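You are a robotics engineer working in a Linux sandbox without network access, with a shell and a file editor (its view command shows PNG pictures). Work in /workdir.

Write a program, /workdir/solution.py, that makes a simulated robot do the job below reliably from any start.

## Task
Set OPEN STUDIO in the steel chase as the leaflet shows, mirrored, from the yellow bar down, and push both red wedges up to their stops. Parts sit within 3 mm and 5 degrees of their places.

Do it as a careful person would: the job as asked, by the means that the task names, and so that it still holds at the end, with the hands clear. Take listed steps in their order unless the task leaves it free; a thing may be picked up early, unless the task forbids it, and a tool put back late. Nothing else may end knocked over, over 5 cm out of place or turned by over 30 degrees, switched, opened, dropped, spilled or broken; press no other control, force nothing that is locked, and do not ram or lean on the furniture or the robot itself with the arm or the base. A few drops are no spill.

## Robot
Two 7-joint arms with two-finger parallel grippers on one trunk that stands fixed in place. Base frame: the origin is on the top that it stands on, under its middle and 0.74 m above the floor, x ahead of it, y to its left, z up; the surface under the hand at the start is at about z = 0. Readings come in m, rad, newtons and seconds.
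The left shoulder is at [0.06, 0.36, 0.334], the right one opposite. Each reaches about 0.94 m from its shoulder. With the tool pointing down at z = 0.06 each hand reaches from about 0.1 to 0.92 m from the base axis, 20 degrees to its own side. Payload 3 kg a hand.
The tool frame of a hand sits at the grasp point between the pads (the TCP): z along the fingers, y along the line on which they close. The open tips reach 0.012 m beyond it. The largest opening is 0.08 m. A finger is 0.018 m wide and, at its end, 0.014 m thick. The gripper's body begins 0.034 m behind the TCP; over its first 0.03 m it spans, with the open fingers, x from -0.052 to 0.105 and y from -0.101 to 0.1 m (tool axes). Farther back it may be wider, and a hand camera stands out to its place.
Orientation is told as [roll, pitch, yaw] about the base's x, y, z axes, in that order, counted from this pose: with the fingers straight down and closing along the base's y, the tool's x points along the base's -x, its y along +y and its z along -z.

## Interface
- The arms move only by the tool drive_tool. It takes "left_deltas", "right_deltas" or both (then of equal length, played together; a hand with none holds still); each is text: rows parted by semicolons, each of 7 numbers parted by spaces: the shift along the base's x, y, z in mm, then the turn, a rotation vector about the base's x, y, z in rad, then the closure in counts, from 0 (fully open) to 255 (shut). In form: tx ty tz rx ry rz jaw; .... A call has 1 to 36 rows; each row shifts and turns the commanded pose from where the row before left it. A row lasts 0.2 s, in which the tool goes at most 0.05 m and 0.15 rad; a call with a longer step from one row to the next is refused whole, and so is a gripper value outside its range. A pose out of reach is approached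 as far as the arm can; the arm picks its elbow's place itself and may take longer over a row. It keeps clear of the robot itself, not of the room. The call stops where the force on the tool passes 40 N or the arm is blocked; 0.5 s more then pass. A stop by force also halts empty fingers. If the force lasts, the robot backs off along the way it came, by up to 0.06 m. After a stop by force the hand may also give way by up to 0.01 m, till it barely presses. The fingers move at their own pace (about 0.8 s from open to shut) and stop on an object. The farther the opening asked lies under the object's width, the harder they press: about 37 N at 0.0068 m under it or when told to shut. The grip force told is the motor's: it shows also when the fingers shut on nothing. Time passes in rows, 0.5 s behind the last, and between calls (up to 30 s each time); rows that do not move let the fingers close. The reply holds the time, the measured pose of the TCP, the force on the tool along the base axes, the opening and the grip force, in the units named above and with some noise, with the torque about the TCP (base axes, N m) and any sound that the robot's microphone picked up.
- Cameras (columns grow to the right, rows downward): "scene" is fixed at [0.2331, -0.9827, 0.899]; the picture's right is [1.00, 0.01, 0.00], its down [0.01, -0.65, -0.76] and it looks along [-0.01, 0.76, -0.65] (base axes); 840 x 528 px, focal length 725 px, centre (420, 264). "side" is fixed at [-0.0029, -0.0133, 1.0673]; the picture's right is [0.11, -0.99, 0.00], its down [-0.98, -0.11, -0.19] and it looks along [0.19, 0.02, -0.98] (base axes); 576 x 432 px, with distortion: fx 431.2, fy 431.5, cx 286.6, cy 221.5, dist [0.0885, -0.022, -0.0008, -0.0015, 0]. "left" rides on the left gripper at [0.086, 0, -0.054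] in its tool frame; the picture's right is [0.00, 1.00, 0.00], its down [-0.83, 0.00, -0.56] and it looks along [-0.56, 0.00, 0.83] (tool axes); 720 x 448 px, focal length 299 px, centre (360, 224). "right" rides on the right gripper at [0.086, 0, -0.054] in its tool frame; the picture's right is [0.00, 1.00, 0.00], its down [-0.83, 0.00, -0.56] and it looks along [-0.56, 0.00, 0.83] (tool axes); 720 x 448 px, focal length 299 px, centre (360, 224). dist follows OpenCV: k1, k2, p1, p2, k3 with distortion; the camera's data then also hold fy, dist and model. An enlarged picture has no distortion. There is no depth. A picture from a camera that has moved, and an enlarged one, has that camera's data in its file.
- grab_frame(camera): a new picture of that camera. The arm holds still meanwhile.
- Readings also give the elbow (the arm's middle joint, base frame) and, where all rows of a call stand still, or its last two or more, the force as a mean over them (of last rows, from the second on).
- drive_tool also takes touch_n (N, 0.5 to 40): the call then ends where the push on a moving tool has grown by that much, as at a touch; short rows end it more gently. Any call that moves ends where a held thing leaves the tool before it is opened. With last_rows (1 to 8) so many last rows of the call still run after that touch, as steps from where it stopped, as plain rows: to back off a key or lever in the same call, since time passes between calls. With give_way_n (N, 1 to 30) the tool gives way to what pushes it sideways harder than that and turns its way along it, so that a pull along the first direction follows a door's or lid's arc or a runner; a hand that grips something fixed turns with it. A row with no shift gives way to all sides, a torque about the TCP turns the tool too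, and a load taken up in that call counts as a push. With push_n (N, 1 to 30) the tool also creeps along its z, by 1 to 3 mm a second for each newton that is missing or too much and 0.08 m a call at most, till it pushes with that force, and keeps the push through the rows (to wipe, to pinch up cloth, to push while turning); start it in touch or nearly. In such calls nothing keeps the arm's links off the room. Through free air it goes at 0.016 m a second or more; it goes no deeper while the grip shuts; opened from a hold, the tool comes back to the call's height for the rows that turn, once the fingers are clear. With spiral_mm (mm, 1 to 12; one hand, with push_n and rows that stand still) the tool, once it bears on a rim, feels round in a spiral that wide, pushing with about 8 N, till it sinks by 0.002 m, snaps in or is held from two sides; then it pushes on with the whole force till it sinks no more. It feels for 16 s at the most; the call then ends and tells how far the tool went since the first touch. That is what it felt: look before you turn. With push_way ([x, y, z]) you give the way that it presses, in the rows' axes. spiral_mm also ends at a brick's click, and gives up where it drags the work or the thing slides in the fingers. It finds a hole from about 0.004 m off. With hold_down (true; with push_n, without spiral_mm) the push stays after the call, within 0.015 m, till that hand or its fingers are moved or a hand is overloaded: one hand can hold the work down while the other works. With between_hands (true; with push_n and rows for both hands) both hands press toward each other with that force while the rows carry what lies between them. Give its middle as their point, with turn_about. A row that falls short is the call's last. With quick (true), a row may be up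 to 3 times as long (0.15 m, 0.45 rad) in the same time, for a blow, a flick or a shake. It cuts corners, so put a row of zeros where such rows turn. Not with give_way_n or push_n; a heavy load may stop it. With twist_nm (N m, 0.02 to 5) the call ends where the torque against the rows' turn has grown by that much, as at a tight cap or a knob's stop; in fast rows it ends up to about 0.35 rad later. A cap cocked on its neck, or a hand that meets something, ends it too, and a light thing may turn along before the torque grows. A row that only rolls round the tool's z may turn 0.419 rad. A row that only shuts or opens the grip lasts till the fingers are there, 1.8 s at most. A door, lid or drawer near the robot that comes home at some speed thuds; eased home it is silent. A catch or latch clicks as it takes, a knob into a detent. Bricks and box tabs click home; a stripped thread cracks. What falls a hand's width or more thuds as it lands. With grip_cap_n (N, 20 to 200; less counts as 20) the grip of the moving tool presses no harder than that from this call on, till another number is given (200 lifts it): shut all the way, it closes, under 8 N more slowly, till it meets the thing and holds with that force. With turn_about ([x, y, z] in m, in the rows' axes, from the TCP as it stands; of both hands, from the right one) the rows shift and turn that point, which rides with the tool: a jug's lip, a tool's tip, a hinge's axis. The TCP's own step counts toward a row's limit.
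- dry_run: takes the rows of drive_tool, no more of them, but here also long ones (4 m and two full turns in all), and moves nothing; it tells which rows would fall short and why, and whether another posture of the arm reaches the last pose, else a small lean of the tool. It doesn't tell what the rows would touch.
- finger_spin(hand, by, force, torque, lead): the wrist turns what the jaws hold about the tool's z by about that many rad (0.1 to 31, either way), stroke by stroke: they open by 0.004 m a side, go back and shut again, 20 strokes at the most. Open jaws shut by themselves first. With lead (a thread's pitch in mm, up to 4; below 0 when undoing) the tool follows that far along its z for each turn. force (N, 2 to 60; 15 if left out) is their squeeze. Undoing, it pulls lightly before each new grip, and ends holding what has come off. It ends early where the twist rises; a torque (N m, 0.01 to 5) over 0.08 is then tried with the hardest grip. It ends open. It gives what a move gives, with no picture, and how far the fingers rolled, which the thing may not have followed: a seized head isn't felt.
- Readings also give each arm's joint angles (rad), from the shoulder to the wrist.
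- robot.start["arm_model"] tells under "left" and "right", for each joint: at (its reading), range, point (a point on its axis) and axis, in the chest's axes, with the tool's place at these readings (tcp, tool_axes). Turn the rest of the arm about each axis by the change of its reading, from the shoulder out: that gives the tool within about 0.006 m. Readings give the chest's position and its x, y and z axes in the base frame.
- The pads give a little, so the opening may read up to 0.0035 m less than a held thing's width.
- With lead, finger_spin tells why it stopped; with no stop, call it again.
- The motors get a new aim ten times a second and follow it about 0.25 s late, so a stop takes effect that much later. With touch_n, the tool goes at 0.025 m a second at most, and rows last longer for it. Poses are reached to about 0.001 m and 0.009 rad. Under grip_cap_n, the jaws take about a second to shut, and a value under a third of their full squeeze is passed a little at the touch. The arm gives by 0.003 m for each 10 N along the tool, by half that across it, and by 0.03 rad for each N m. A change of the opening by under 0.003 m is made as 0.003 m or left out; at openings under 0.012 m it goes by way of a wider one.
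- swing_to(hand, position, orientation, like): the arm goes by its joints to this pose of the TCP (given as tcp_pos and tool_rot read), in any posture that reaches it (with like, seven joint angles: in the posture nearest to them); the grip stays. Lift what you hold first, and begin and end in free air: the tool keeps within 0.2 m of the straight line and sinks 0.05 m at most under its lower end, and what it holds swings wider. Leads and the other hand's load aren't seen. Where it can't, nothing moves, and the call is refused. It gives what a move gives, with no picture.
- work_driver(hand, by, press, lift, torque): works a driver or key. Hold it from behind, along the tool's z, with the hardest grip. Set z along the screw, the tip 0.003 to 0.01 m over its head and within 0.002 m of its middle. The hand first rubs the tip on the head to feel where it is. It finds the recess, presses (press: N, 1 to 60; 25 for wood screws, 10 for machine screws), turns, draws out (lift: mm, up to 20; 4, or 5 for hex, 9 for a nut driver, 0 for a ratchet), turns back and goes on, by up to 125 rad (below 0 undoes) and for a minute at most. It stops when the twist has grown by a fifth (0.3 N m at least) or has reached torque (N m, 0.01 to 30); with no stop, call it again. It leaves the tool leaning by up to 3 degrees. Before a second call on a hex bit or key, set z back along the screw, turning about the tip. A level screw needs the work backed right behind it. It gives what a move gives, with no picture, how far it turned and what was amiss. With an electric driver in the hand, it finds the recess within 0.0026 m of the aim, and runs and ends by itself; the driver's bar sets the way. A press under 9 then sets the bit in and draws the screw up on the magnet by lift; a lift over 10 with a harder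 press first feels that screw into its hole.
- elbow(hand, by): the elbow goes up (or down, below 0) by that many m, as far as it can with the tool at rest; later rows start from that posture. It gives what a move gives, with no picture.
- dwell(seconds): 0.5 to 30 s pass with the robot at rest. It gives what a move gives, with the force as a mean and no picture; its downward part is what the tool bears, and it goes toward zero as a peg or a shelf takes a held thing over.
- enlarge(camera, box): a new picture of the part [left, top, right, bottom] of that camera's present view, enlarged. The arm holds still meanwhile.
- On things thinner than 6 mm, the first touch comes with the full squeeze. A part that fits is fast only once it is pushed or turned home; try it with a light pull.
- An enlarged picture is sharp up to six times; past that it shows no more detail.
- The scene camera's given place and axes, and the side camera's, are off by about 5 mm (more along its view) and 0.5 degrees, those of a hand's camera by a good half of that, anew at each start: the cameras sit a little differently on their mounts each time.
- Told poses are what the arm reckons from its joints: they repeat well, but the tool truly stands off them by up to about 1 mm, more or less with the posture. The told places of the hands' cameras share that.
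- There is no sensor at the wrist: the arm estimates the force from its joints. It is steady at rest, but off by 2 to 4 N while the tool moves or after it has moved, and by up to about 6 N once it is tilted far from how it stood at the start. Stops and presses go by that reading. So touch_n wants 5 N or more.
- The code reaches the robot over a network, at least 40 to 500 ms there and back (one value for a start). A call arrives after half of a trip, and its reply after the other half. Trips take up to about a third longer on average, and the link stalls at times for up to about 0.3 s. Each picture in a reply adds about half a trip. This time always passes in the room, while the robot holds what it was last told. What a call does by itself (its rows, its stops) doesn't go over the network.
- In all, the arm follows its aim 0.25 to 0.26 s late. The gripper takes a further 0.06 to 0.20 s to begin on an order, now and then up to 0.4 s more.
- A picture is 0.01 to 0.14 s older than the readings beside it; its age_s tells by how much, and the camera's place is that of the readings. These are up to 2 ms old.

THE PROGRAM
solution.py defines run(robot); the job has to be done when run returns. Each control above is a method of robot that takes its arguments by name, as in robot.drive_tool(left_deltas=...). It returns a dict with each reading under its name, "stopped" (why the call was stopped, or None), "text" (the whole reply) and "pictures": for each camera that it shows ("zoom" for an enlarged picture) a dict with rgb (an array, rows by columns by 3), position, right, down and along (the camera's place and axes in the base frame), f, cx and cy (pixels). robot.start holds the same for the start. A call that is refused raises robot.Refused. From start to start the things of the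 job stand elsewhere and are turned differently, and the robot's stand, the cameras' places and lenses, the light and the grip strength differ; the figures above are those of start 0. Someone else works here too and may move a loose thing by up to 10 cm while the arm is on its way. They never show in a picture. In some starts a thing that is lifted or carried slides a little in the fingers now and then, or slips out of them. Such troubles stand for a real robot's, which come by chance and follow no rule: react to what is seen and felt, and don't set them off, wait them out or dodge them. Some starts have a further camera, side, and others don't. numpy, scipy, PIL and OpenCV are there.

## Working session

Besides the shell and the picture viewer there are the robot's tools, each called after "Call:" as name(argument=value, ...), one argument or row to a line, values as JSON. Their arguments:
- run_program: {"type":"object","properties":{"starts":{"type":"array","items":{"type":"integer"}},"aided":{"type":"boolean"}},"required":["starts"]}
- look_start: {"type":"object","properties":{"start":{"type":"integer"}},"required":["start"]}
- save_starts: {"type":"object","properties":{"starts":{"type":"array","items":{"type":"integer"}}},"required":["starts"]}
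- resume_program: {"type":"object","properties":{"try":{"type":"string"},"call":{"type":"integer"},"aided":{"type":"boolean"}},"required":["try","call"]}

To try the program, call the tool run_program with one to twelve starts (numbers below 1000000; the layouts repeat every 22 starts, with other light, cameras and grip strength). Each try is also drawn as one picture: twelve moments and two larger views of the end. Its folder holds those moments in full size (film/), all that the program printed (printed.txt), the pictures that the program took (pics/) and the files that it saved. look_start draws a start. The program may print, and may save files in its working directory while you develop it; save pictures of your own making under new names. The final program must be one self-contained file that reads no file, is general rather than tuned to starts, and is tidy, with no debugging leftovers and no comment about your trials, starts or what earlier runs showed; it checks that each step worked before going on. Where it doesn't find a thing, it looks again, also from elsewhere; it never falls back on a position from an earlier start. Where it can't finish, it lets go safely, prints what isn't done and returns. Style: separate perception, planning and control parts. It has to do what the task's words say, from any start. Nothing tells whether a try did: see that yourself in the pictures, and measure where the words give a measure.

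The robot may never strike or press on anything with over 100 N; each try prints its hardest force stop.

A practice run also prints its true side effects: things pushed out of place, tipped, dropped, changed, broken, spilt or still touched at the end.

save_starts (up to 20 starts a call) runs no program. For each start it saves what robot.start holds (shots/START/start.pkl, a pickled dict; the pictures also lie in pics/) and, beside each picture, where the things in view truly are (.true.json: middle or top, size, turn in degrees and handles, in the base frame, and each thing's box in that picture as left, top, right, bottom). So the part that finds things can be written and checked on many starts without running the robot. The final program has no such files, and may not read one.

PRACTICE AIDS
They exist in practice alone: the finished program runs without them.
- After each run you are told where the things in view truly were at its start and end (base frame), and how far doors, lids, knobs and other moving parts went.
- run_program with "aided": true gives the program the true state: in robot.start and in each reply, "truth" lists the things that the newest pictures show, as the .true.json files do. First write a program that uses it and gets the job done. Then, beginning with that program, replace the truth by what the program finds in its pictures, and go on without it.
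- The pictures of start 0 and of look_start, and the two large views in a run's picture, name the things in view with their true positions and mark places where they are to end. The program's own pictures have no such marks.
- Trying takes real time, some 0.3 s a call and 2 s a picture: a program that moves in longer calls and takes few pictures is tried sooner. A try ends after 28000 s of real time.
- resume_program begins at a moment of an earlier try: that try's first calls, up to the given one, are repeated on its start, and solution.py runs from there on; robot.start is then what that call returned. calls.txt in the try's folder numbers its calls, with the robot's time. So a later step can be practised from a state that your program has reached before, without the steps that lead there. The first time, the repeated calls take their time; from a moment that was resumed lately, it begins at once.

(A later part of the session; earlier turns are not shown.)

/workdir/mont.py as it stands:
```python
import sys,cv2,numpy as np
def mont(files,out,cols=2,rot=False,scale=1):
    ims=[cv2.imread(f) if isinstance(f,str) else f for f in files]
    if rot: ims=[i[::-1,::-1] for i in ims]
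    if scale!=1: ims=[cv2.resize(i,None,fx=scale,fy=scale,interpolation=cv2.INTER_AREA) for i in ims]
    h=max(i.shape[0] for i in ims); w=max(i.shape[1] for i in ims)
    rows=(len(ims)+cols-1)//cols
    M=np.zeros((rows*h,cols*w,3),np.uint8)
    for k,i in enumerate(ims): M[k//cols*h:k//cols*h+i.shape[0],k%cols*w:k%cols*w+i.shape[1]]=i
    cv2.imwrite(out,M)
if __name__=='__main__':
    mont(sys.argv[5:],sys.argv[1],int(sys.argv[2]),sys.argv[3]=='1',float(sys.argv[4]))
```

Call:
run_program(
  starts=[0],
  aided=true,
)

```text
start 0: the program ran to its end; ended at 34 s after 28 calls; force stops 0; side effects: none; picture: runs/005_start0/film.png
truly, at the start (base frame, m): spacing block middle [0.409, -0.148, 0.021], turned -80.0 degrees; letter o sort middle [0.437, 0.163, 0.024], turned 94.0 degrees; letter p sort middle [0.473, 0.356, 0.02], turned 129.0 degrees; letter e sort middle [0.123, 0.172, 0.012], turned -171.0 degrees; letter n sort middle [0.379, 0.439, 0.018], turned -120.0 degrees; spacing block middle [0.397, -0.068, 0.021], turned -115.0 degrees; letter s sort middle [0.43, 0.051, 0.024], turned -4.0 degrees; letter t sort middle [0.153, 0.269, 0.014], turned 157.0 degrees; letter u sort middle [0.351, 0.197, 0.024], turned -169.0 degrees; letter d sort middle [0.433, 0.273, 0.024], turned 156.0 degrees; letter i sort middle [0.143, 0.012, 0.012], turned 50.0 degrees; letter o sort middle [0.36, 0.316, 0.024], turned 115.0 degrees; reglet strip middle [0.139, -0.231, 0.008], turned 71.0 degrees; stepped foot stick middle [0.272, -0.18, 0.019], turned -90.0 degrees; quoin wedge middle [0.386, -0.242, 0.023], turned 145.0 degrees; quoin wedge middle [0.323, -0.321, 0.017], turned 72.0 degrees
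truly, at the end (base frame, m): spacing block middle [0.409, -0.148, 0.021], turned -80.0 degrees; letter o sort middle [0.437, 0.163, 0.024], turned 94.0 degrees; letter p sort middle [0.473, 0.356, 0.02], turned 129.0 degrees; letter e sort middle [0.123, 0.172, 0.012], turned -171.0 degrees; letter n sort middle [0.379, 0.439, 0.018], turned -120.0 degrees; spacing block middle [0.397, -0.068, 0.021], turned -115.0 degrees; letter s sort middle [0.43, 0.051, 0.024], turned -4.0 degrees; letter t sort middle [0.153, 0.269, 0.014], turned 157.0 degrees; letter u sort middle [0.351, 0.197, 0.024], turned -169.0 degrees; letter d sort middle [0.433, 0.273, 0.024], turned 156.0 degrees; letter i sort middle [0.143, 0.012, 0.012], turned 50.0 degrees; letter o sort middle [0.36, 0.316, 0.024], turned 115.0 degrees; reglet strip middle [0.139, -0.231, 0.008], turned 71.0 degrees; stepped foot stick middle [0.272, -0.18, 0.019], turned -90.0 degrees; quoin wedge middle [0.386, -0.242, 0.023], turned 145.0 degrees; quoin wedge middle [0.323, -0.321, 0.017], turned 72.0 degrees
_joint angles: [0.133, 0.065, 0.086, 2.162, -0.007, 0.915, 0.218]
left_elbow: [0.1608, 0.34
time: 4.0
left_tcp_pos: [0.4788, 0.0805, 0.349]
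left_tool_rot: [0.002, -0.45, 0.0]
left_ft_force: [-1.7, -1.0, -0.3]
left_wrist_torque: [0.33, 0.04, -0.19]
left_grip_width: 0.0801
left_gripper_force: 0.1
left_joint angles: [0.25, -0.321, 0.377, 2.475, -0.253, 0.613, 0.81]
left_elbow: [0.0259, 0.337,
time: 11.1
left_tcp_pos: [0.4012, 0.3002, 0.301]
left_tool_rot: [-0.005, -0.005, -0.004]
left_ft_force: [-0.1, -1.7, -0.6]
left_wrist_torque: [0.35, -0.17, -0.05]
left_grip_width: 0.0801
left_gripper_force: 0.1
left_joint angles: [0.239, -0.607, -0.066, 2.735, -0.04, 1.007, 0.202]
left_elbow: [-0.04
time: 13.1
left_tcp_pos: [0.4013, 0.3002, 0.3008]
left_tool_rot: [0.002, -0.003, -0.002]
left_ft_force: [-0.2, -2.0, 0.1]
left_wrist_torque: [0.34, -0.18, -0.04]
left_grip_width: 0.0801
left_gripper_force: 0.1
left_joint angles: [0.237, -0.604, -0.061, 2.733, -0.044, 1.009, 0.208]
left_elbow: [-0.04
time: 16.5
left_tcp_pos: [0.4013, 0.3, 0.3009]
left_tool_rot: [0.0, -0.003, -0.002]
left_ft_force: [-0.2, -2.1, 0.1]
left_wrist_torque: [0.33, -0.15, -0.04]
left_grip_width: 0.0801
left_gripper_force: 0.0
left_joint angles: [0.237, -0.604, -0.063, 2.733, -0.044, 1.009, 0.208]
left_elbow: [-0.0471, 0
time: 21.4
left_tcp_pos: [0.4013, 0.3002, 0.3009]
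left_tool_rot: [0.0, -0.003, -0.002]
left_ft_force: [-0.3, -2.3, 0.4]
left_wrist_torque: [0.3, -0.18, -0.09]
left_grip_width: 0.0801
left_gripper_force: 0.0
left_joint angles: [0.237, -0.604, -0.063, 2.733, -0.044, 1.011, 0.206]
left_elbow: [-0.0481,
time: 24.5
left_tcp_pos: [0.4012, 0.3001, 0.3009]
left_tool_rot: [0.0, -0.003, -0.002]
left_ft_force: [-0.1, -1.6, 0.9]
left_wrist_torque: [0.33, -0.19, -0.02]
left_grip_width: 0.0801
left_gripper_force: 0.1
left_joint angles: [0.237, -0.606, -0.063, 2.733, -0.044, 1.011, 0.206]
left_elbow: [-0.0481
time: 28.6
left_tcp_pos: [0.4013, 0.3002, 0.3009]
left_tool_rot: [0.0, -0.003, -0.002]
left_ft_force: [-0.3, -1.5, 0.3]
left_wrist_torque: [0.33, -0.2, -0.06]
left_grip_width: 0.0801
left_gripper_force: 0.1
left_joint angles: [0.237, -0.604, -0.063, 2.733, -0.044, 1.009, 0.208]
left_elbow: [-0.0481,
time: 32.7
left_tcp_pos: [0.4011, 0.3001, 0.3007]
left_tool_rot: [0.0, -0.003, -0.002]
left_ft_force: [-0.4, -1.4, 0.3]
left_wrist_torque: [0.33, -0.18, -0.08]
left_grip_width: 0.0801
left_gripper_force: 0.0
left_joint angles: [0.237, -0.604, -0.063, 2.733, -0.044, 1.009, 0.206]
left_elbow: [-0.0481
```

```bash
cd /workdir; P=runs/005_start0/pics; ls $P/*zoom.png; Z=($(ls $P/*zoom.png)); python3 mont.py pics/a.png 2 1 1 ${Z[5]} ${Z[4]} ${Z[3]} ${Z[2]} ${Z[1]} ${Z[0]};  python3 mont.py pics/b.png 2 1 1 ${Z[@]:6}
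```

```text
runs/005_start0/pics/004_zoom.png
runs/005_start0/pics/006_zoom.png
runs/005_start0/pics/007_zoom.png
runs/005_start0/pics/008_zoom.png
runs/005_start0/pics/009_zoom.png
runs/005_start0/pics/010_zoom.png
runs/005_start0/pics/015_zoom.png
runs/005_start0/pics/019_zoom.png
runs/005_start0/pics/023_zoom.png
runs/005_start0/pics/026_zoom.png
runs/005_start0/pics/030_zoom.png
runs/005_start0/pics/033_zoom.png
```

View /workdir/pics/a.png

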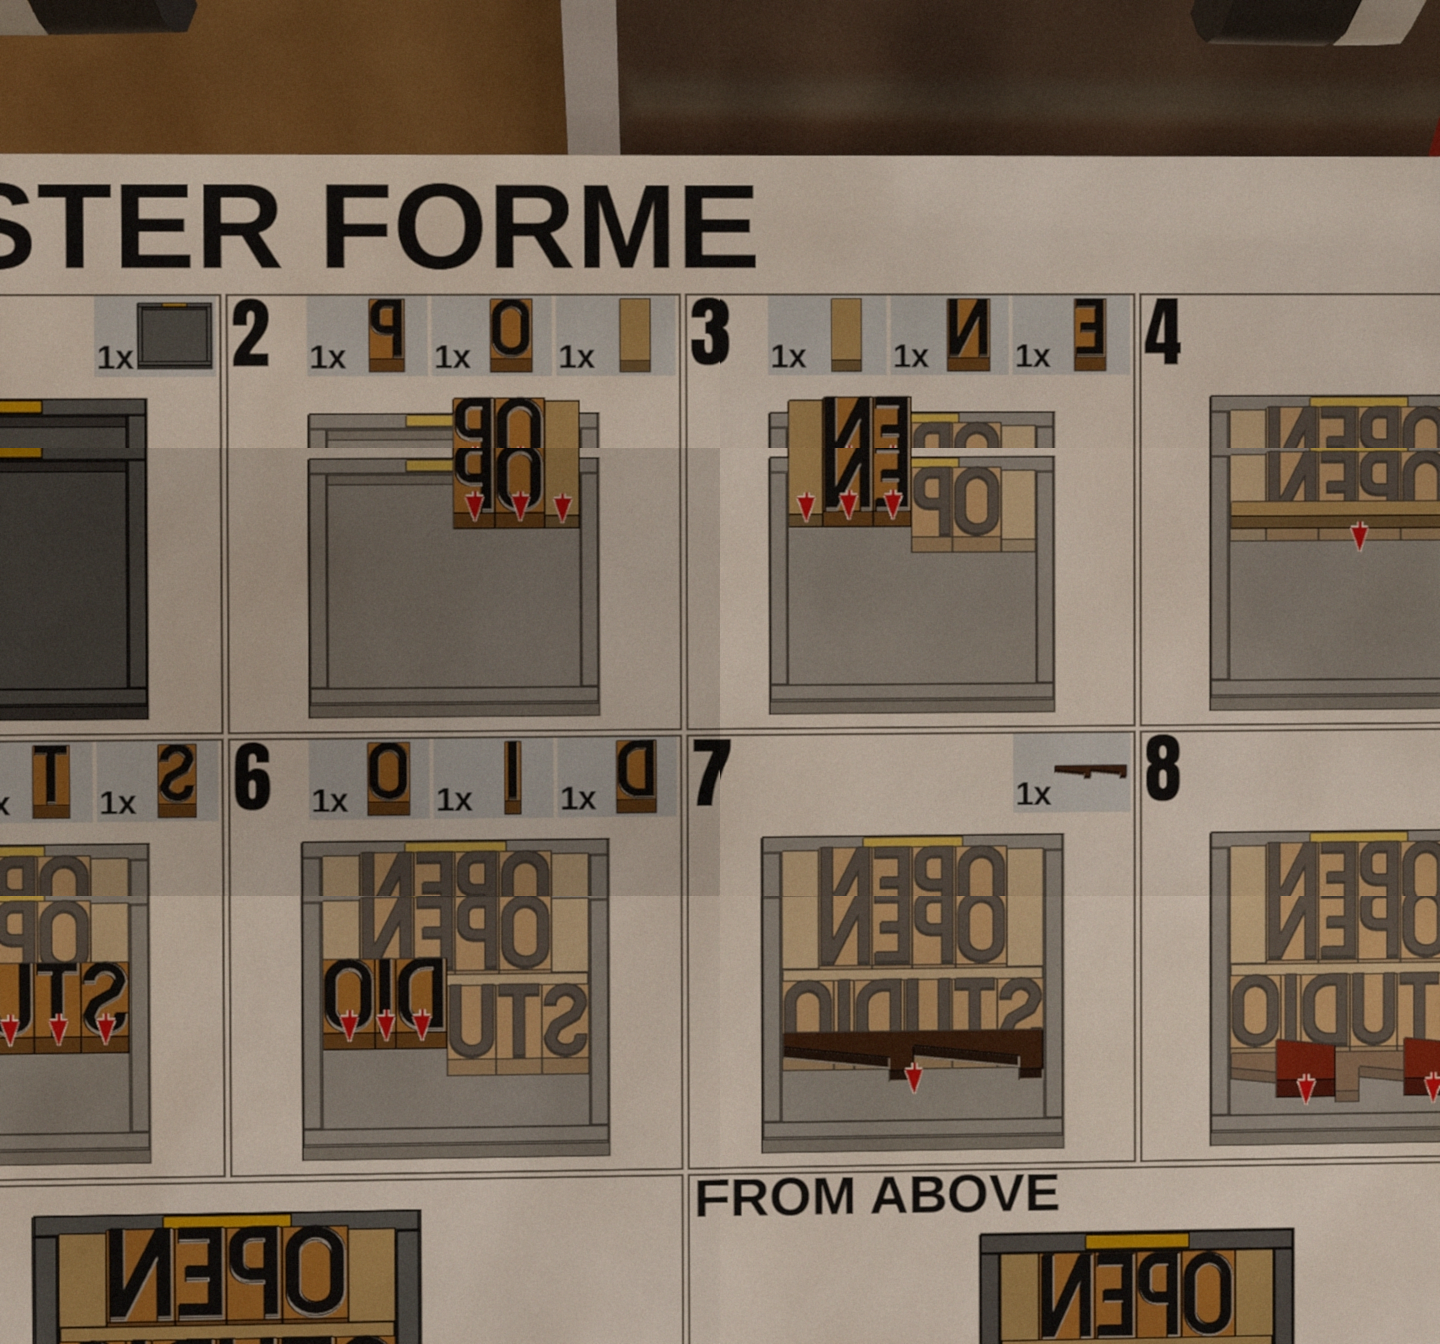

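View /workdir/pics/b.png

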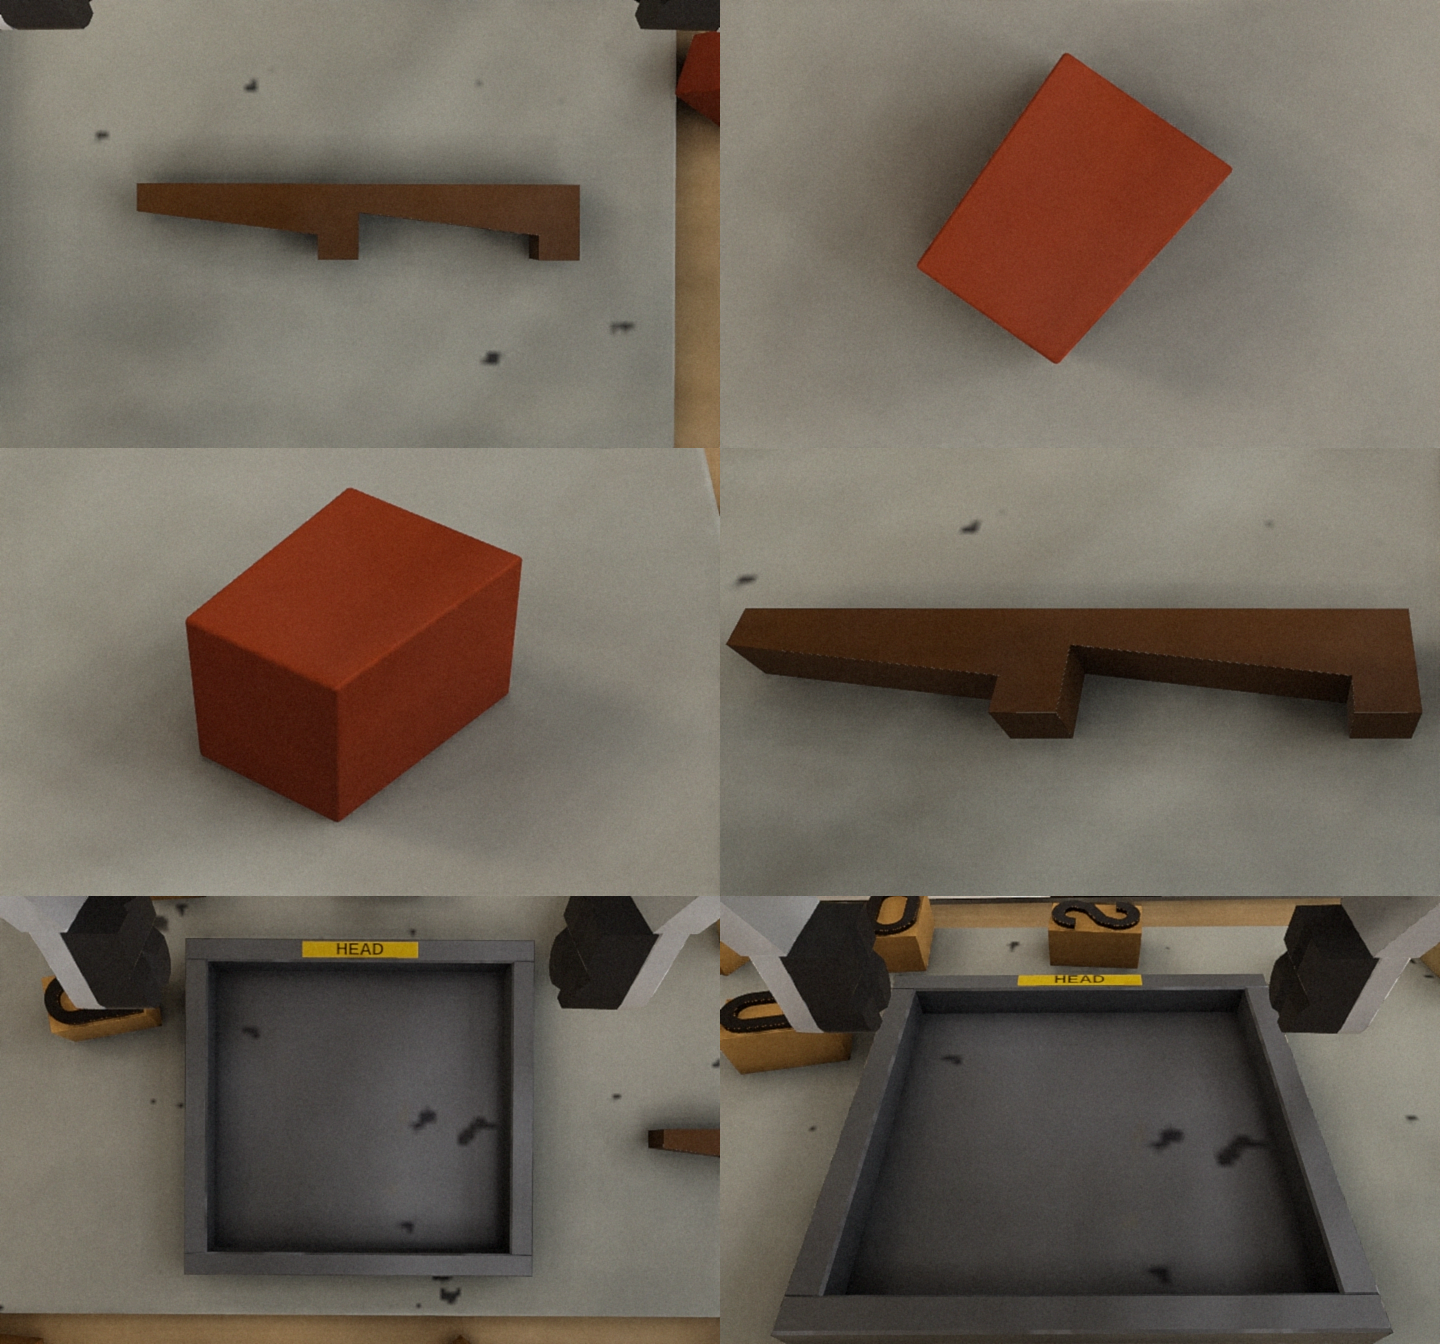

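```bash
cd /workdir; python3 mont.py pics/a.png 4 0 0.5 $(for s in 2 3 4 5 6 7 8 9 10 11 12 13 16 18 20 21; do echo shots/$s/pics/000_scene.png; done); python3 - <<'E'
import pickle,json,glob
sizes={}
for s in range(24):
    d=pickle.load(open(f'shots/{s}/start.pkl','rb'))
    print(s,d['arm_model']['left']['point'][0],d['arm_model']['right']['point'][0],d['chest position'],[(c,d['pictures'][c]['f'],d['pictures'][c]['rgb'].shape[:2]) for c in('left','right')])
    for f in glob.glob(f'shots/{s}/pics/*.true.json'):
        for t in json.load(open(f))['things']: sizes.setdefault(t['name'],set()).add(tuple(t['size']))
print(sizes)
E
```

```text
0 [0.06, 0.36, 0.0] [0.06, -0.36, 0.0] [-0.0, 0.0001, 0.3341] [('left', 298.9, (448, 720)), ('right', 298.9, (448, 720))]
1 [0.06, 0.36, 0.0] [0.06, -0.36, 0.0] [-0.0, -0.0, 0.334] [('left', 298.9, (448, 720)), ('right', 298.9, (448, 720))]
2 [0.06, 0.36, 0.0] [0.06, -0.36, 0.0] [0.0001, -0.0001, 0.3338] [('left', 298.9, (448, 720)), ('right', 298.9, (448, 720))]
3 [0.06, 0.36, 0.0] [0.06, -0.36, 0.0] [0.0001, -0.0, 0.334] [('left', 298.9, (448, 720)), ('right', 298.9, (448, 720))]
4 [0.06, 0.36, 0.0] [0.06, -0.36, 0.0] [0.0002, -0.0002, 0.3339] [('left', 298.9, (448, 720)), ('right', 298.9, (448, 720))]
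5 [0.06, 0.36, 0.0] [0.06, -0.36, 0.0] [-0.0001, -0.0, 0.3341] [('left', 298.9, (448, 720)), ('right', 298.9, (448, 720))]
6 [0.06, 0.36, 0.0] [0.06, -0.36, 0.0] [-0.0001, 0.0, 0.3338] [('left', 298.9, (448, 720)), ('right', 298.9, (448, 720))]
7 [0.06, 0.36, 0.0] [0.06, -0.36, 0.0] [0.0, 0.0001, 0.3341] [('left', 298.9, (448, 720)), ('right', 298.9, (448, 720))]
8 [0.06, 0.36, 0.0] [0.06, -0.36, 0.0] [0.0001, -0.0001, 0.3339] [('left', 298.9, (448, 720)), ('right', 298.9, (448, 720))]
9 [0.06, 0.36, 0.0] [0.06, -0.36, 0.0] [-0.0, 0.0, 0.3339] [('left', 298.9, (448, 720)), ('right', 298.9, (448, 720))]
10 [0.06, 0.36, 0.0] [0.06, -0.36, 0.0] [0.0002, 0.0, 0.3339] [('left', 298.9, (448, 720)), ('right', 298.9, (448, 720))]
11 [0.06, 0.36, 0.0] [0.06, -0.36, 0.0] [0.0001, 0.0002, 0.334] [('left', 298.9, (448, 720)), ('right', 298.9, (448, 720))]
12 [0.06, 0.36, 0.0] [0.06, -0.36, 0.0] [0.0001, 0.0002, 0.334] [('left', 298.9, (448, 720)), ('right', 298.9, (448, 720))]
13 [0.06, 0.36, 0.0] [0.06, -0.36, 0.0] [-0.0001, 0.0003, 0.334] [('left', 298.9, (448, 720)), ('right', 298.9, (448, 720))]
14 [0.06, 0.36, 0.0] [0.06, -0.36, 0.0] [-0.0001, -0.0, 0.3341] [('left', 298.9, (448, 720)), ('right', 298.9, (448, 720))]
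15 [0.06, 0.36, 0.0] [0.06, -0.36, 0.0] [0.0003, 0.0001, 0.3341] [('left', 298.9, (448, 720)), ('right', 298.9, (448, 720))]
16 [0.06, 0.36, 0.0] [0.06, -0.36, 0.0] [-0.0001, 0.0001, 0.334] [('left', 298.9, (448, 720)), ('right', 298.9, (448, 720))]
17 [0.06, 0.36, 0.0] [0.06, -0.36, 0.0] [-0.0, 0.0, 0.334] [('left', 298.9, (448, 720)), ('right', 298.9, (448, 720))]
18 [0.06, 0.36, 0.0] [0.06, -0.36, 0.0] [0.0001, 0.0002, 0.334] [('left', 298.9, (448, 720)), ('right', 298.9, (448, 720))]
19 [0.06, 0.36, 0.0] [0.06, -0.36, 0.0] [0.0001, -0.0001, 0.334] [('left', 298.9, (448, 720)), ('right', 298.9, (448, 720))]
20 [0.06, 0.36, 0.0] [0.06, -0.36, 0.0] [0.0002, -0.0001, 0.3341] [('left', 298.9, (448, 720)), ('right', 298.9, (448, 720))]
21 [0.06, 0.36, 0.0] [0.06, -0.36, 0.0] [0.0003, -0.0001, 0.334] [('left', 298.9, (448, 720)), ('right', 298.9, (448, 720))]
22 [0.06, 0.36, 0.0] [0.06, -0.36, 0.0] [0.0, -0.0, 0.3339] [('left', 298.9, (448, 720)), ('right', 298.9, (448, 720))]
23 [0.06, 0.36, 0.0] [0.06, -0.36, 0.0] [0.0001, 0.0002, 0.334] [('left', 298.9, (448, 720)), ('right', 298.9, (448, 720))]
{'spacing block': {(0.022, 0.05, 0.017)}, 'letter o sort': {(0.031, 0.05, 0.023)}, 'letter p sort': {(0.026, 0.05, 0.023)}, 'letter e sort': {(0.024, 0.05, 0.023)}, 'letter n sort': {(0.032, 0.05, 0.023)}, 'letter s sort': {(0.028, 0.05, 0.023)}, 'letter t sort': {(0.027, 0.05, 0.023)}, 'letter u sort': {(0.029, 0.05, 0.023)}, 'letter d sort': {(0.03, 0.05, 0.023)}, 'letter i sort': {(0.012, 0.05, 0.023)}, 'reglet strip': {(0.157, 0.01, 0.016)}, 'stepped foot stick': {(0.157, 0.027, 0.014)}, 'quoin wedge': {(0.036, 0.028, 0.022)}}
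```

View /workdir/pics/a.png

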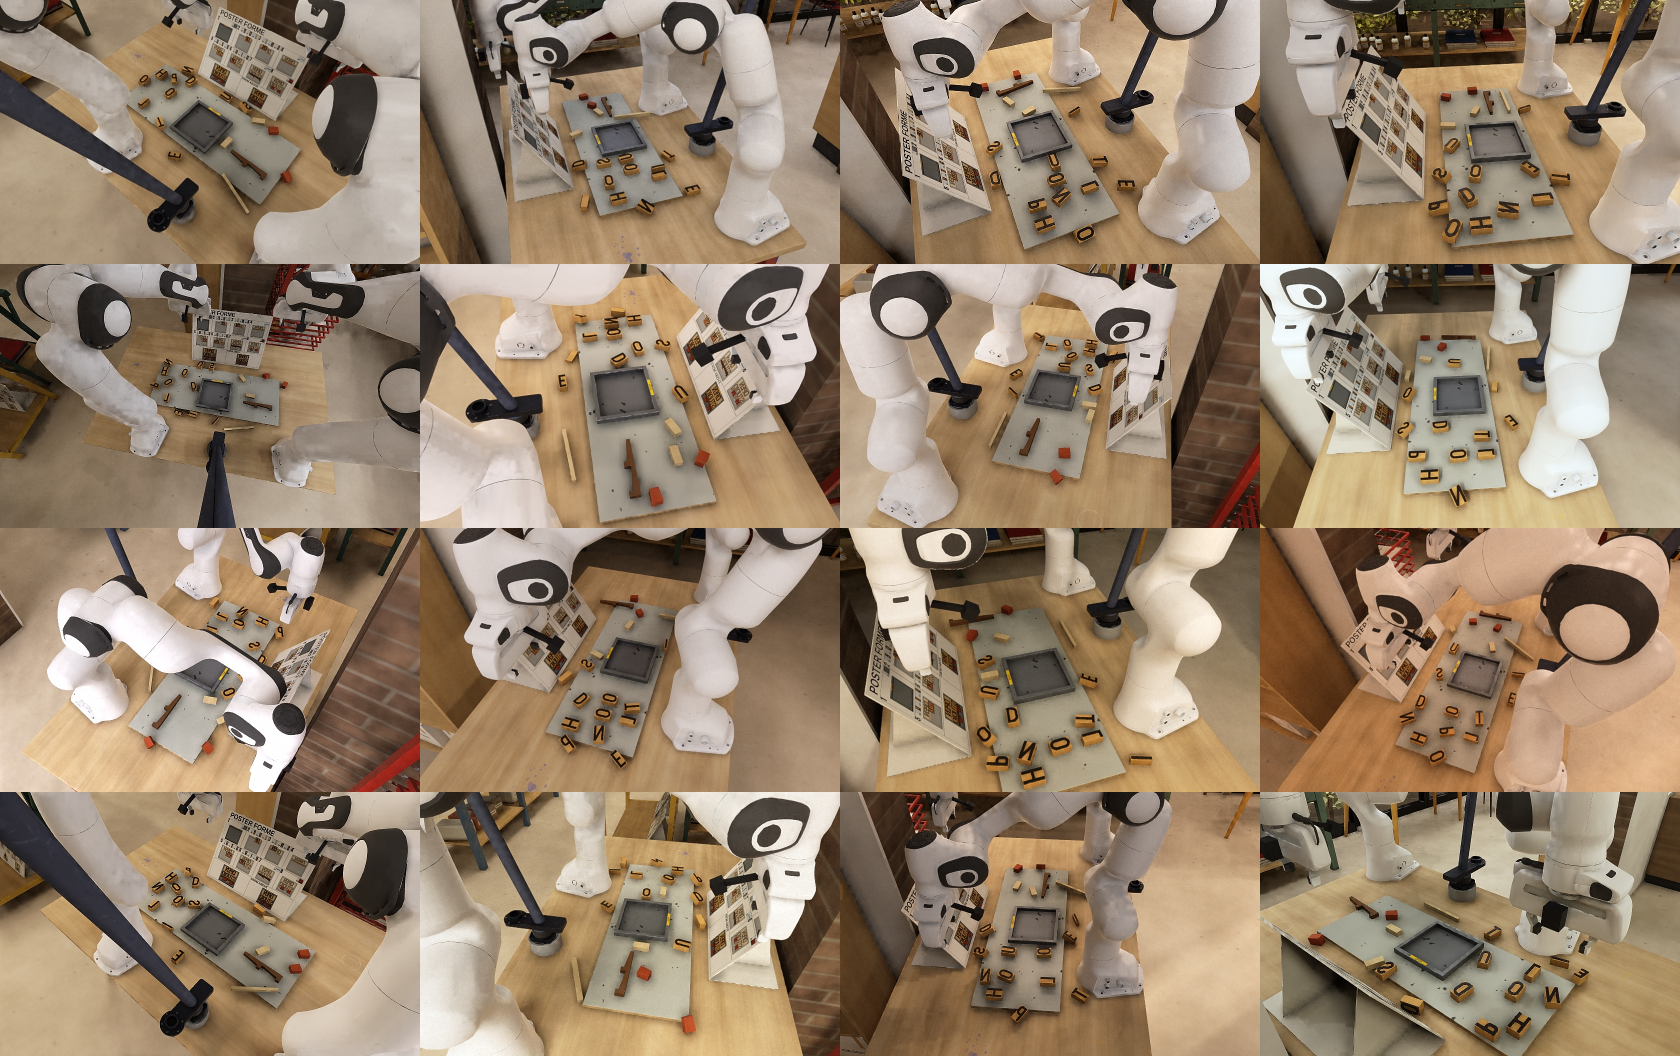

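```bash
cd /workdir; cat > solution.py <<'E'
import numpy as np, pickle
from scipy.spatial.transform import Rotation as Rot
def go(robot, st, hand, pos, rpy, jaw=0):
    p=np.array(st[hand+'_tcp_pos']); R=Rot.from_euler('xyz',st[hand+'_tool_rot'])
    dp=np.array(pos)-p; dr=(Rot.from_euler('xyz',rpy)*R.inv()).as_rotvec()
    n=int(max(1,np.ceil(np.linalg.norm(dp)/0.04),np.ceil(np.linalg.norm(dr)/0.13)))
    row=' '.join(f'{v:.4f}' for v in list(dp*1000/n)+list(dr/n))+f' {jaw}'
    r=robot.drive_tool(**{hand+'_deltas':';'.join([row]*n)})
    return r
def dry(robot,st,hand,pos,rpy):
    p=np.array(st[hand+'_tcp_pos']); R=Rot.from_euler('xyz',st[hand+'_tool_rot'])
    dp=np.array(pos)+[0,0,0.1]-p; dr=(Rot.from_euler('xyz',rpy)*R.inv()).as_rotvec()
    row=' '.join(f'{v:.4f}' for v in list(dp*1000)+list(dr))+f' 0; 0 0 -100 0 0 0 0'
    r=robot.dry_run(**{hand+'_deltas':row})
    print(hand,pos,rpy,'->',{k:v for k,v in r.items() if k not in('truth','pictures','text')} if pos==[0.13,0.45,0.015] and rpy[2]==0 else r['text'])
def run(robot):
    st=robot.start
    st=go(robot,st,'right',[0.40,-0.30,0.30],[0,0,0])
    for p in ([0.13,0.45,0.015],[0.15,0.52,0.015],[0.12,0.24,0.015],[0.12,0.17,0.015],[0.2,0.29,0.025],[0.25,0.3,0.025],[0.3,0.36,0.025],[0.14,0.01,0.015]):
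        for yaw in (0,1.57,-1.57):
            dry(robot,st,'left',p,[0,0,yaw])
    st=go(robot,st,'left',[0.30,0.75,0.40],[0,0,0])
    st=go(robot,st,'right',[0.35,0.0,0.25],[0,0,0])
    for p in ([0.13,0.45,0.015],[0.15,0.52,0.015],[0.12,0.24,0.015],[0.12,0.17,0.015],[0.2,0.29,0.025],[0.25,0.3,0.025],[0.3,0.36,0.025],[0.14,0.01,0.015]):
        for yaw in (0,1.57,2.5):
            dry(robot,st,'right',p,[0,0,yaw])
    st=go(robot,st,'right',[0.25,0.0,0.25],[0,0.9,0])
    robot.grab_frame(camera='right')
    robot.grab_frame(camera='scene')
    st=go(robot,st,'right',[0.25,0.15,0.35],[0,0.9,0])
    robot.grab_frame(camera='right')
E
```

```text
(no output)
```

Call:
run_program(
  starts=[0],
)

```text
start 0: the program ran to its end; ended at 39 s after 56 calls; force stops 0; side effects: none; picture: runs/006_start0/film.png
truly, at the start (base frame, m): spacing block middle [0.409, -0.148, 0.021], turned -80.0 degrees; letter o sort middle [0.437, 0.163, 0.024], turned 94.0 degrees; letter p sort middle [0.473, 0.356, 0.02], turned 129.0 degrees; letter e sort middle [0.123, 0.172, 0.012], turned -171.0 degrees; letter n sort middle [0.379, 0.439, 0.018], turned -120.0 degrees; spacing block middle [0.397, -0.068, 0.021], turned -115.0 degrees; letter s sort middle [0.43, 0.051, 0.024], turned -4.0 degrees; letter t sort middle [0.153, 0.269, 0.014], turned 157.0 degrees; letter u sort middle [0.351, 0.197, 0.024], turned -169.0 degrees; letter d sort middle [0.433, 0.273, 0.024], turned 156.0 degrees; letter i sort middle [0.143, 0.012, 0.012], turned 50.0 degrees; letter o sort middle [0.36, 0.316, 0.024], turned 115.0 degrees; reglet strip middle [0.139, -0.231, 0.008], turned 71.0 degrees; stepped foot stick middle [0.272, -0.18, 0.019], turned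 -90.0 degrees; quoin wedge middle [0.386, -0.242, 0.023], turned 145.0 degrees; quoin wedge middle [0.323, -0.321, 0.017], turned 72.0 degrees
truly, at the end (base frame, m): spacing block middle [0.409, -0.148, 0.021], turned -80.0 degrees; letter o sort middle [0.437, 0.163, 0.024], turned 94.0 degrees; letter p sort middle [0.473, 0.356, 0.02], turned 129.0 degrees; letter e sort middle [0.123, 0.172, 0.012], turned -171.0 degrees; letter n sort middle [0.379, 0.439, 0.018], turned -120.0 degrees; spacing block middle [0.397, -0.068, 0.021], turned -115.0 degrees; letter s sort middle [0.43, 0.051, 0.024], turned -4.0 degrees; letter t sort middle [0.153, 0.269, 0.014], turned 157.0 degrees; letter u sort middle [0.351, 0.197, 0.024], turned -169.0 degrees; letter d sort middle [0.433, 0.273, 0.024], turned 156.0 degrees; letter i sort middle [0.143, 0.012, 0.012], turned 50.0 degrees; letter o sort middle [0.36, 0.316, 0.024], turned 115.0 degrees; reglet strip middle [0.139, -0.231, 0.008], turned 71.0 degrees; stepped foot stick middle [0.272, -0.18, 0.019], turned -90.0 degrees; quoin wedge middle [0.386, -0.242, 0.023], turned 145.0 degrees; quoin wedge middle [0.323, -0.321, 0.017], turned 72.0 degrees
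d 0.436 rad; no clear posture reaches the last pose from here; it does with the tool turned by [0.314, 0.419, 0.0] rad about the base axes)
right [0.12, 0.17, 0.015] [0, 0, 0] -> right hand would fall short: row 2 (row 2: the arm would meet the robot's body; short by 0.094 m and 0.0 rad; no clear posture reaches the last pose from here; it does with the tool turned by [0.0, 0.262, 0.0] rad about the base axes)
right [0.12, 0.17, 0.015] [0, 0, 1.57] -> every row is in reach
right [0.12, 0.17, 0.015] [0, 0, 2.5] -> every row is in reach
right [0.2, 0.29, 0.025] [0, 0, 0] -> right hand would fall short: row 1, 2 (row 1: the arm would meet the other arm; short by 0.036 m and 0.0 rad; no clear posture reaches the last pose from here; it does with the tool turned by [0.367, 0.367, 0.0] rad about the base axes)
right [0.2, 0.29, 0.025] [0, 0, 1.57] -> right hand would fall short: row 1, 2 (row 1: the arm would meet the other arm; short by 0.011 m and 0.052 rad; no clear posture reaches the last pose from here)
right [0.2, 0.29, 0.025] [0, 0, 2.5] -> right hand would fall short: row 1, 2 (row 1: the arm would meet the other arm; short by 0.007 m and 0.052 rad; no clear posture reaches the last pose from here; it does with the tool turned by [-0.209, 0.157, 0.0] rad about the base axes)
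right [0.25, 0.3, 0.025] [0, 0, 0] -> right hand would fall short: row 2 (row 2: the arm would meet the robot's body; short by 0.071 m and 0.0 rad; no clear posture reaches the last pose from here; it does with the tool turned by [0.0, 0.262, 0.0] rad about the base axes)
right [0.25, 0.3, 0.025] [0, 0, 1.57] -> right hand would fall short: row 2 (row 2: the arm would meet the robot's body; short by 0.084 m and 0.0 rad; no clear posture reaches the last pose from here; it does with the tool turned by [-0.192, 0.192, 0.0] rad about the base axes)
right [0.25, 0.3, 0.025] [0, 0, 2.5] -> every row is in reach
right [0.3, 0.36, 0.025] [0, 0, 0] -> every row is in reach
right [0.3, 0.36, 0.025] [0, 0, 1.57] -> every row is in reach
right [0.3, 0.36, 0.025] [0, 0, 2.5] -> every row is in reach
right [0.14, 0.01, 0.015] [0, 0, 0] -> right hand would fall short: row 2 (row 2: the arm would meet the robot's body; short by 0.011 m and 0.0 rad; no clear posture reaches the last pose from here; it does with the tool turned by [-0.262, 0.0, 0.0] rad about the base axes)
right [0.14, 0.01, 0.015] [0, 0, 1.57] -> every row is in reach
right [0.14, 0.01, 0.015] [0, 0, 2.5] -> every row is in reach
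```

```bash
cd /workdir; sed 's/hand would fall short: //; s/rad about the base axes//; s/no clear posture reaches the last pose from here/NOPOSTURE/; s/the arm would meet//; s/it does with the tool turned by/lean/' runs/006_start0/printed.txt | cut -c1-230; ls runs/006_start0/pics; P=runs/006_start0/pics;  python3 mont.py pics/a.png 2 1 1 $(ls $P/0[1-9]*right.png)
```

```text
left [0.13, 0.45, 0.015] [0, 0, 0] -> {'stopped': None, 'left hand would fall short': "row 1, 2 (row 1:  the robot's body; short by 0.226 m and 0.0 rad; NOPOSTURE)"}
left [0.13, 0.45, 0.015] [0, 0, 1.57] -> left row 1, 2 (row 1:  the robot's body; short by 0.223 m and 0.663 rad; NOPOSTURE)
left [0.13, 0.45, 0.015] [0, 0, -1.57] -> left row 1, 2 (row 1:  the robot's body; short by 0.226 m and 0.681 rad; NOPOSTURE)
left [0.15, 0.52, 0.015] [0, 0, 0] -> left row 1, 2 (row 1:  the robot's body; short by 0.202 m and 0.0 rad; NOPOSTURE; lean [-0.262, 0.0, 0.0] )
left [0.15, 0.52, 0.015] [0, 0, 1.57] -> left row 1, 2 (row 1:  the robot's body; short by 0.215 m and 0.628 rad; NOPOSTURE; lean [-0.262, 0.0, 0.0] )
left [0.15, 0.52, 0.015] [0, 0, -1.57] -> left row 1, 2 (row 1:  the robot's body; short by 0.213 m and 0.628 rad; another posture of the arm reaches the last pose)
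left [0.12, 0.24, 0.015] [0, 0, 0] -> left row 1, 2 (row 1: joint 2, 4 at its end (1 is at the shoulder); short by 0.173 m and 0.0 rad; NOPOSTURE)
left [0.12, 0.24, 0.015] [0, 0, 1.57] -> left row 1, 2 (row 1: joint 2, 4 at its end (1 is at the shoulder); short by 0.171 m and 0.541 rad; NOPOSTURE; lean [0.367, 0.367, 0.0] )
left [0.12, 0.24, 0.015] [0, 0, -1.57] -> left row 1, 2 (row 1: joint 2, 4 at its end (1 is at the shoulder); short by 0.171 m and 0.541 rad; NOPOSTURE)
left [0.12, 0.17, 0.015] [0, 0, 0] -> left row 1, 2 (row 1: joint 2, 4 at its end (1 is at the shoulder); short by 0.138 m and 0.0 rad; NOPOSTURE; lean [0.0, 0.262, 0.0] )
left [0.12, 0.17, 0.015] [0, 0, 1.57] -> left row 1, 2 (row 1: joint 4 at its end (1 is at the shoulder); short by 0.143 m and 0.454 rad; another posture of the arm reaches the last pose)
left [0.12, 0.17, 0.015] [0, 0, -1.57] -> left row 1, 2 (row 1: joint 4 at its end (1 is at the shoulder); short by 0.143 m and 0.454 rad; NOPOSTURE; lean [0.192, 0.192, 0.0] )
left [0.2, 0.29, 0.025] [0, 0, 0] -> left row 1, 2 (row 1: joint 4 at its end (1 is at the shoulder); short by 0.114 m and 0.0 rad; NOPOSTURE)
left [0.2, 0.29, 0.025] [0, 0, 1.57] -> left row 1, 2 (row 1: joint 4 at its end (1 is at the shoulder); short by 0.114 m and 0.419 rad; NOPOSTURE)
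left [0.2, 0.29, 0.025] [0, 0, -1.57] -> left row 1, 2 (row 1: joint 4 at its end (1 is at the shoulder); short by 0.114 m and 0.419 rad; NOPOSTURE)
left [0.25, 0.3, 0.025] [0, 0, 0] -> left row 1, 2 (row 1: joint 4 at its end (1 is at the shoulder); short by 0.067 m and 0.0 rad; NOPOSTURE; lean [0.0, 0.262, 0.0] )
left [0.25, 0.3, 0.025] [0, 0, 1.57] -> left row 1, 2 (row 1: joint 4 at its end (1 is at the shoulder); short by 0.067 m and 0.279 rad; NOPOSTURE; lean [-0.192, 0.192, 0.0] )
left [0.25, 0.3, 0.025] [0, 0, -1.57] -> left row 1, 2 (row 1: joint 4 at its end (1 is at the shoulder); short by 0.067 m and 0.279 rad; NOPOSTURE; lean [0.0, 0.262, 0.0] )
left [0.3, 0.36, 0.025] [0, 0, 0] -> left row 1, 2 (row 1:  the robot's body; short by 0.029 m and 0.0 rad; another posture of the arm reaches the last pose)
left [0.3, 0.36, 0.025] [0, 0, 1.57] -> left row 1, 2 (row 1: joint 4 at its end (1 is at the shoulder); short by 0.03 m and 0.14 rad; another posture of the arm reaches the last pose)
left [0.3, 0.36, 0.025] [0, 0, -1.57] -> left row 1, 2 (row 1: joint 4 at its end (1 is at the shoulder); short by 0.03 m and 0.14 rad; another posture of the arm reaches the last pose)
left [0.14, 0.01, 0.015] [0, 0, 0] -> left row 2 (row 2:  the robot's body; short by 0.013 m and 0.0 rad; NOPOSTURE; lean [-0.262, 0.0, 0.0] )
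left [0.14, 0.01, 0.015] [0, 0, 1.57] -> left row 1, 2 (row 1:  the robot's body; short by 0.015 m and 0.052 rad; NOPOSTURE; lean [-0.192, 0.192, 0.0] )
left [0.14, 0.01, 0.015] [0, 0, -1.57] -> every row is in reach
right [0.13, 0.45, 0.015] [0, 0, 0] -> {'stopped': None, 'right hand would fall short': 'row 1, 2 (row 1:  the other arm; short by 0.2 m and 0.0 rad; NOPOSTURE)'}
right [0.13, 0.45, 0.015] [0, 0, 1.57] -> right row 1, 2 (row 1:  the other arm; short by 0.212 m and 0.646 rad; NOPOSTURE)
right [0.13, 0.45, 0.015] [0, 0, 2.5] -> right row 1, 2 (row 1:  the other arm; short by 0.193 m and 0.942 rad; NOPOSTURE)
right [0.15, 0.52, 0.015] [0, 0, 0] -> right row 1, 2 (row 1:  the other arm; short by 0.251 m and 0.0 rad; NOPOSTURE)
right [0.15, 0.52, 0.015] [0, 0, 1.57] -> right row 1, 2 (row 1:  the other arm; short by 0.263 m and 0.716 rad; NOPOSTURE)
right [0.15, 0.52, 0.015] [0, 0, 2.5] -> right row 1, 2 (row 1:  the other arm; short by 0.247 m and 1.082 rad; NOPOSTURE)
right [0.12, 0.24, 0.015] [0, 0, 0] -> right row 1, 2 (row 1:  the other arm; short by 0.062 m and 0.0 rad; NOPOSTURE)
right [0.12, 0.24, 0.015] [0, 0, 1.57] -> right row 1, 2 (row 1:  the other arm; short by 0.061 m and 0.262 rad; NOPOSTURE; lean [0.367, 0.367, 0.0] )
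right [0.12, 0.24, 0.015] [0, 0, 2.5] -> right row 1, 2 (row 1:  the other arm; short by 0.061 m and 0.436 rad; NOPOSTURE; lean [0.314, 0.419, 0.0] )
right [0.12, 0.17, 0.015] [0, 0, 0] -> right row 2 (row 2:  the robot's body; short by 0.094 m and 0.0 rad; NOPOSTURE; lean [0.0, 0.262, 0.0] )
right [0.12, 0.17, 0.015] [0, 0, 1.57] -> every row is in reach
right [0.12, 0.17, 0.015] [0, 0, 2.5] -> every row is in reach
right [0.2, 0.29, 0.025] [0, 0, 0] -> right row 1, 2 (row 1:  the other arm; short by 0.036 m and 0.0 rad; NOPOSTURE; lean [0.367, 0.367, 0.0] )
right [0.2, 0.29, 0.025] [0, 0, 1.57] -> right row 1, 2 (row 1:  the other arm; short by 0.011 m and 0.052 rad; NOPOSTURE)
right [0.2, 0.29, 0.025] [0, 0, 2.5] -> right row 1, 2 (row 1:  the other arm; short by 0.007 m and 0.052 rad; NOPOSTURE; lean [-0.209, 0.157, 0.0] )
right [0.25, 0.3, 0.025] [0, 0, 0] -> right row 2 (row 2:  the robot's body; short by 0.071 m and 0.0 rad; NOPOSTURE; lean [0.0, 0.262, 0.0] )
right [0.25, 0.3, 0.025] [0, 0, 1.57] -> right row 2 (row 2:  the robot's body; short by 0.084 m and 0.0 rad; NOPOSTURE; lean [-0.192, 0.192, 0.0] )
right [0.25, 0.3, 0.025] [0, 0, 2.5] -> every row is in reach
right [0.3, 0.36, 0.025] [0, 0, 0] -> every row is in reach
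right [0.3, 0.36, 0.025] [0, 0, 1.57] -> every row is in reach
right [0.3, 0.36, 0.025] [0, 0, 2.5] -> every row is in reach
right [0.14, 0.01, 0.015] [0, 0, 0] -> right row 2 (row 2:  the robot's body; short by 0.011 m and 0.0 rad; NOPOSTURE; lean [-0.262, 0.0, 0.0] )
right [0.14, 0.01, 0.015] [0, 0, 1.57] -> every row is in reach
right [0.14, 0.01, 0.015] [0, 0, 2.5] -> every row is in reach
000_left.json
000_left.png
000_right.json
000_right.png
000_scene.json
000_scene.png
000_side.json
000_side.png
059_right.json
059_right.png
060_scene.json
060_scene.png
062_right.json
062_right.png
```

```bash
cd /workdir; P=runs/006_start0/pics;  python3 mont.py pics/a.png 2 0 1 $P/059_right.png $P/062_right.png $P/060_scene.png shots/21/pics/000_scene.png
```

```text
(no output)
```

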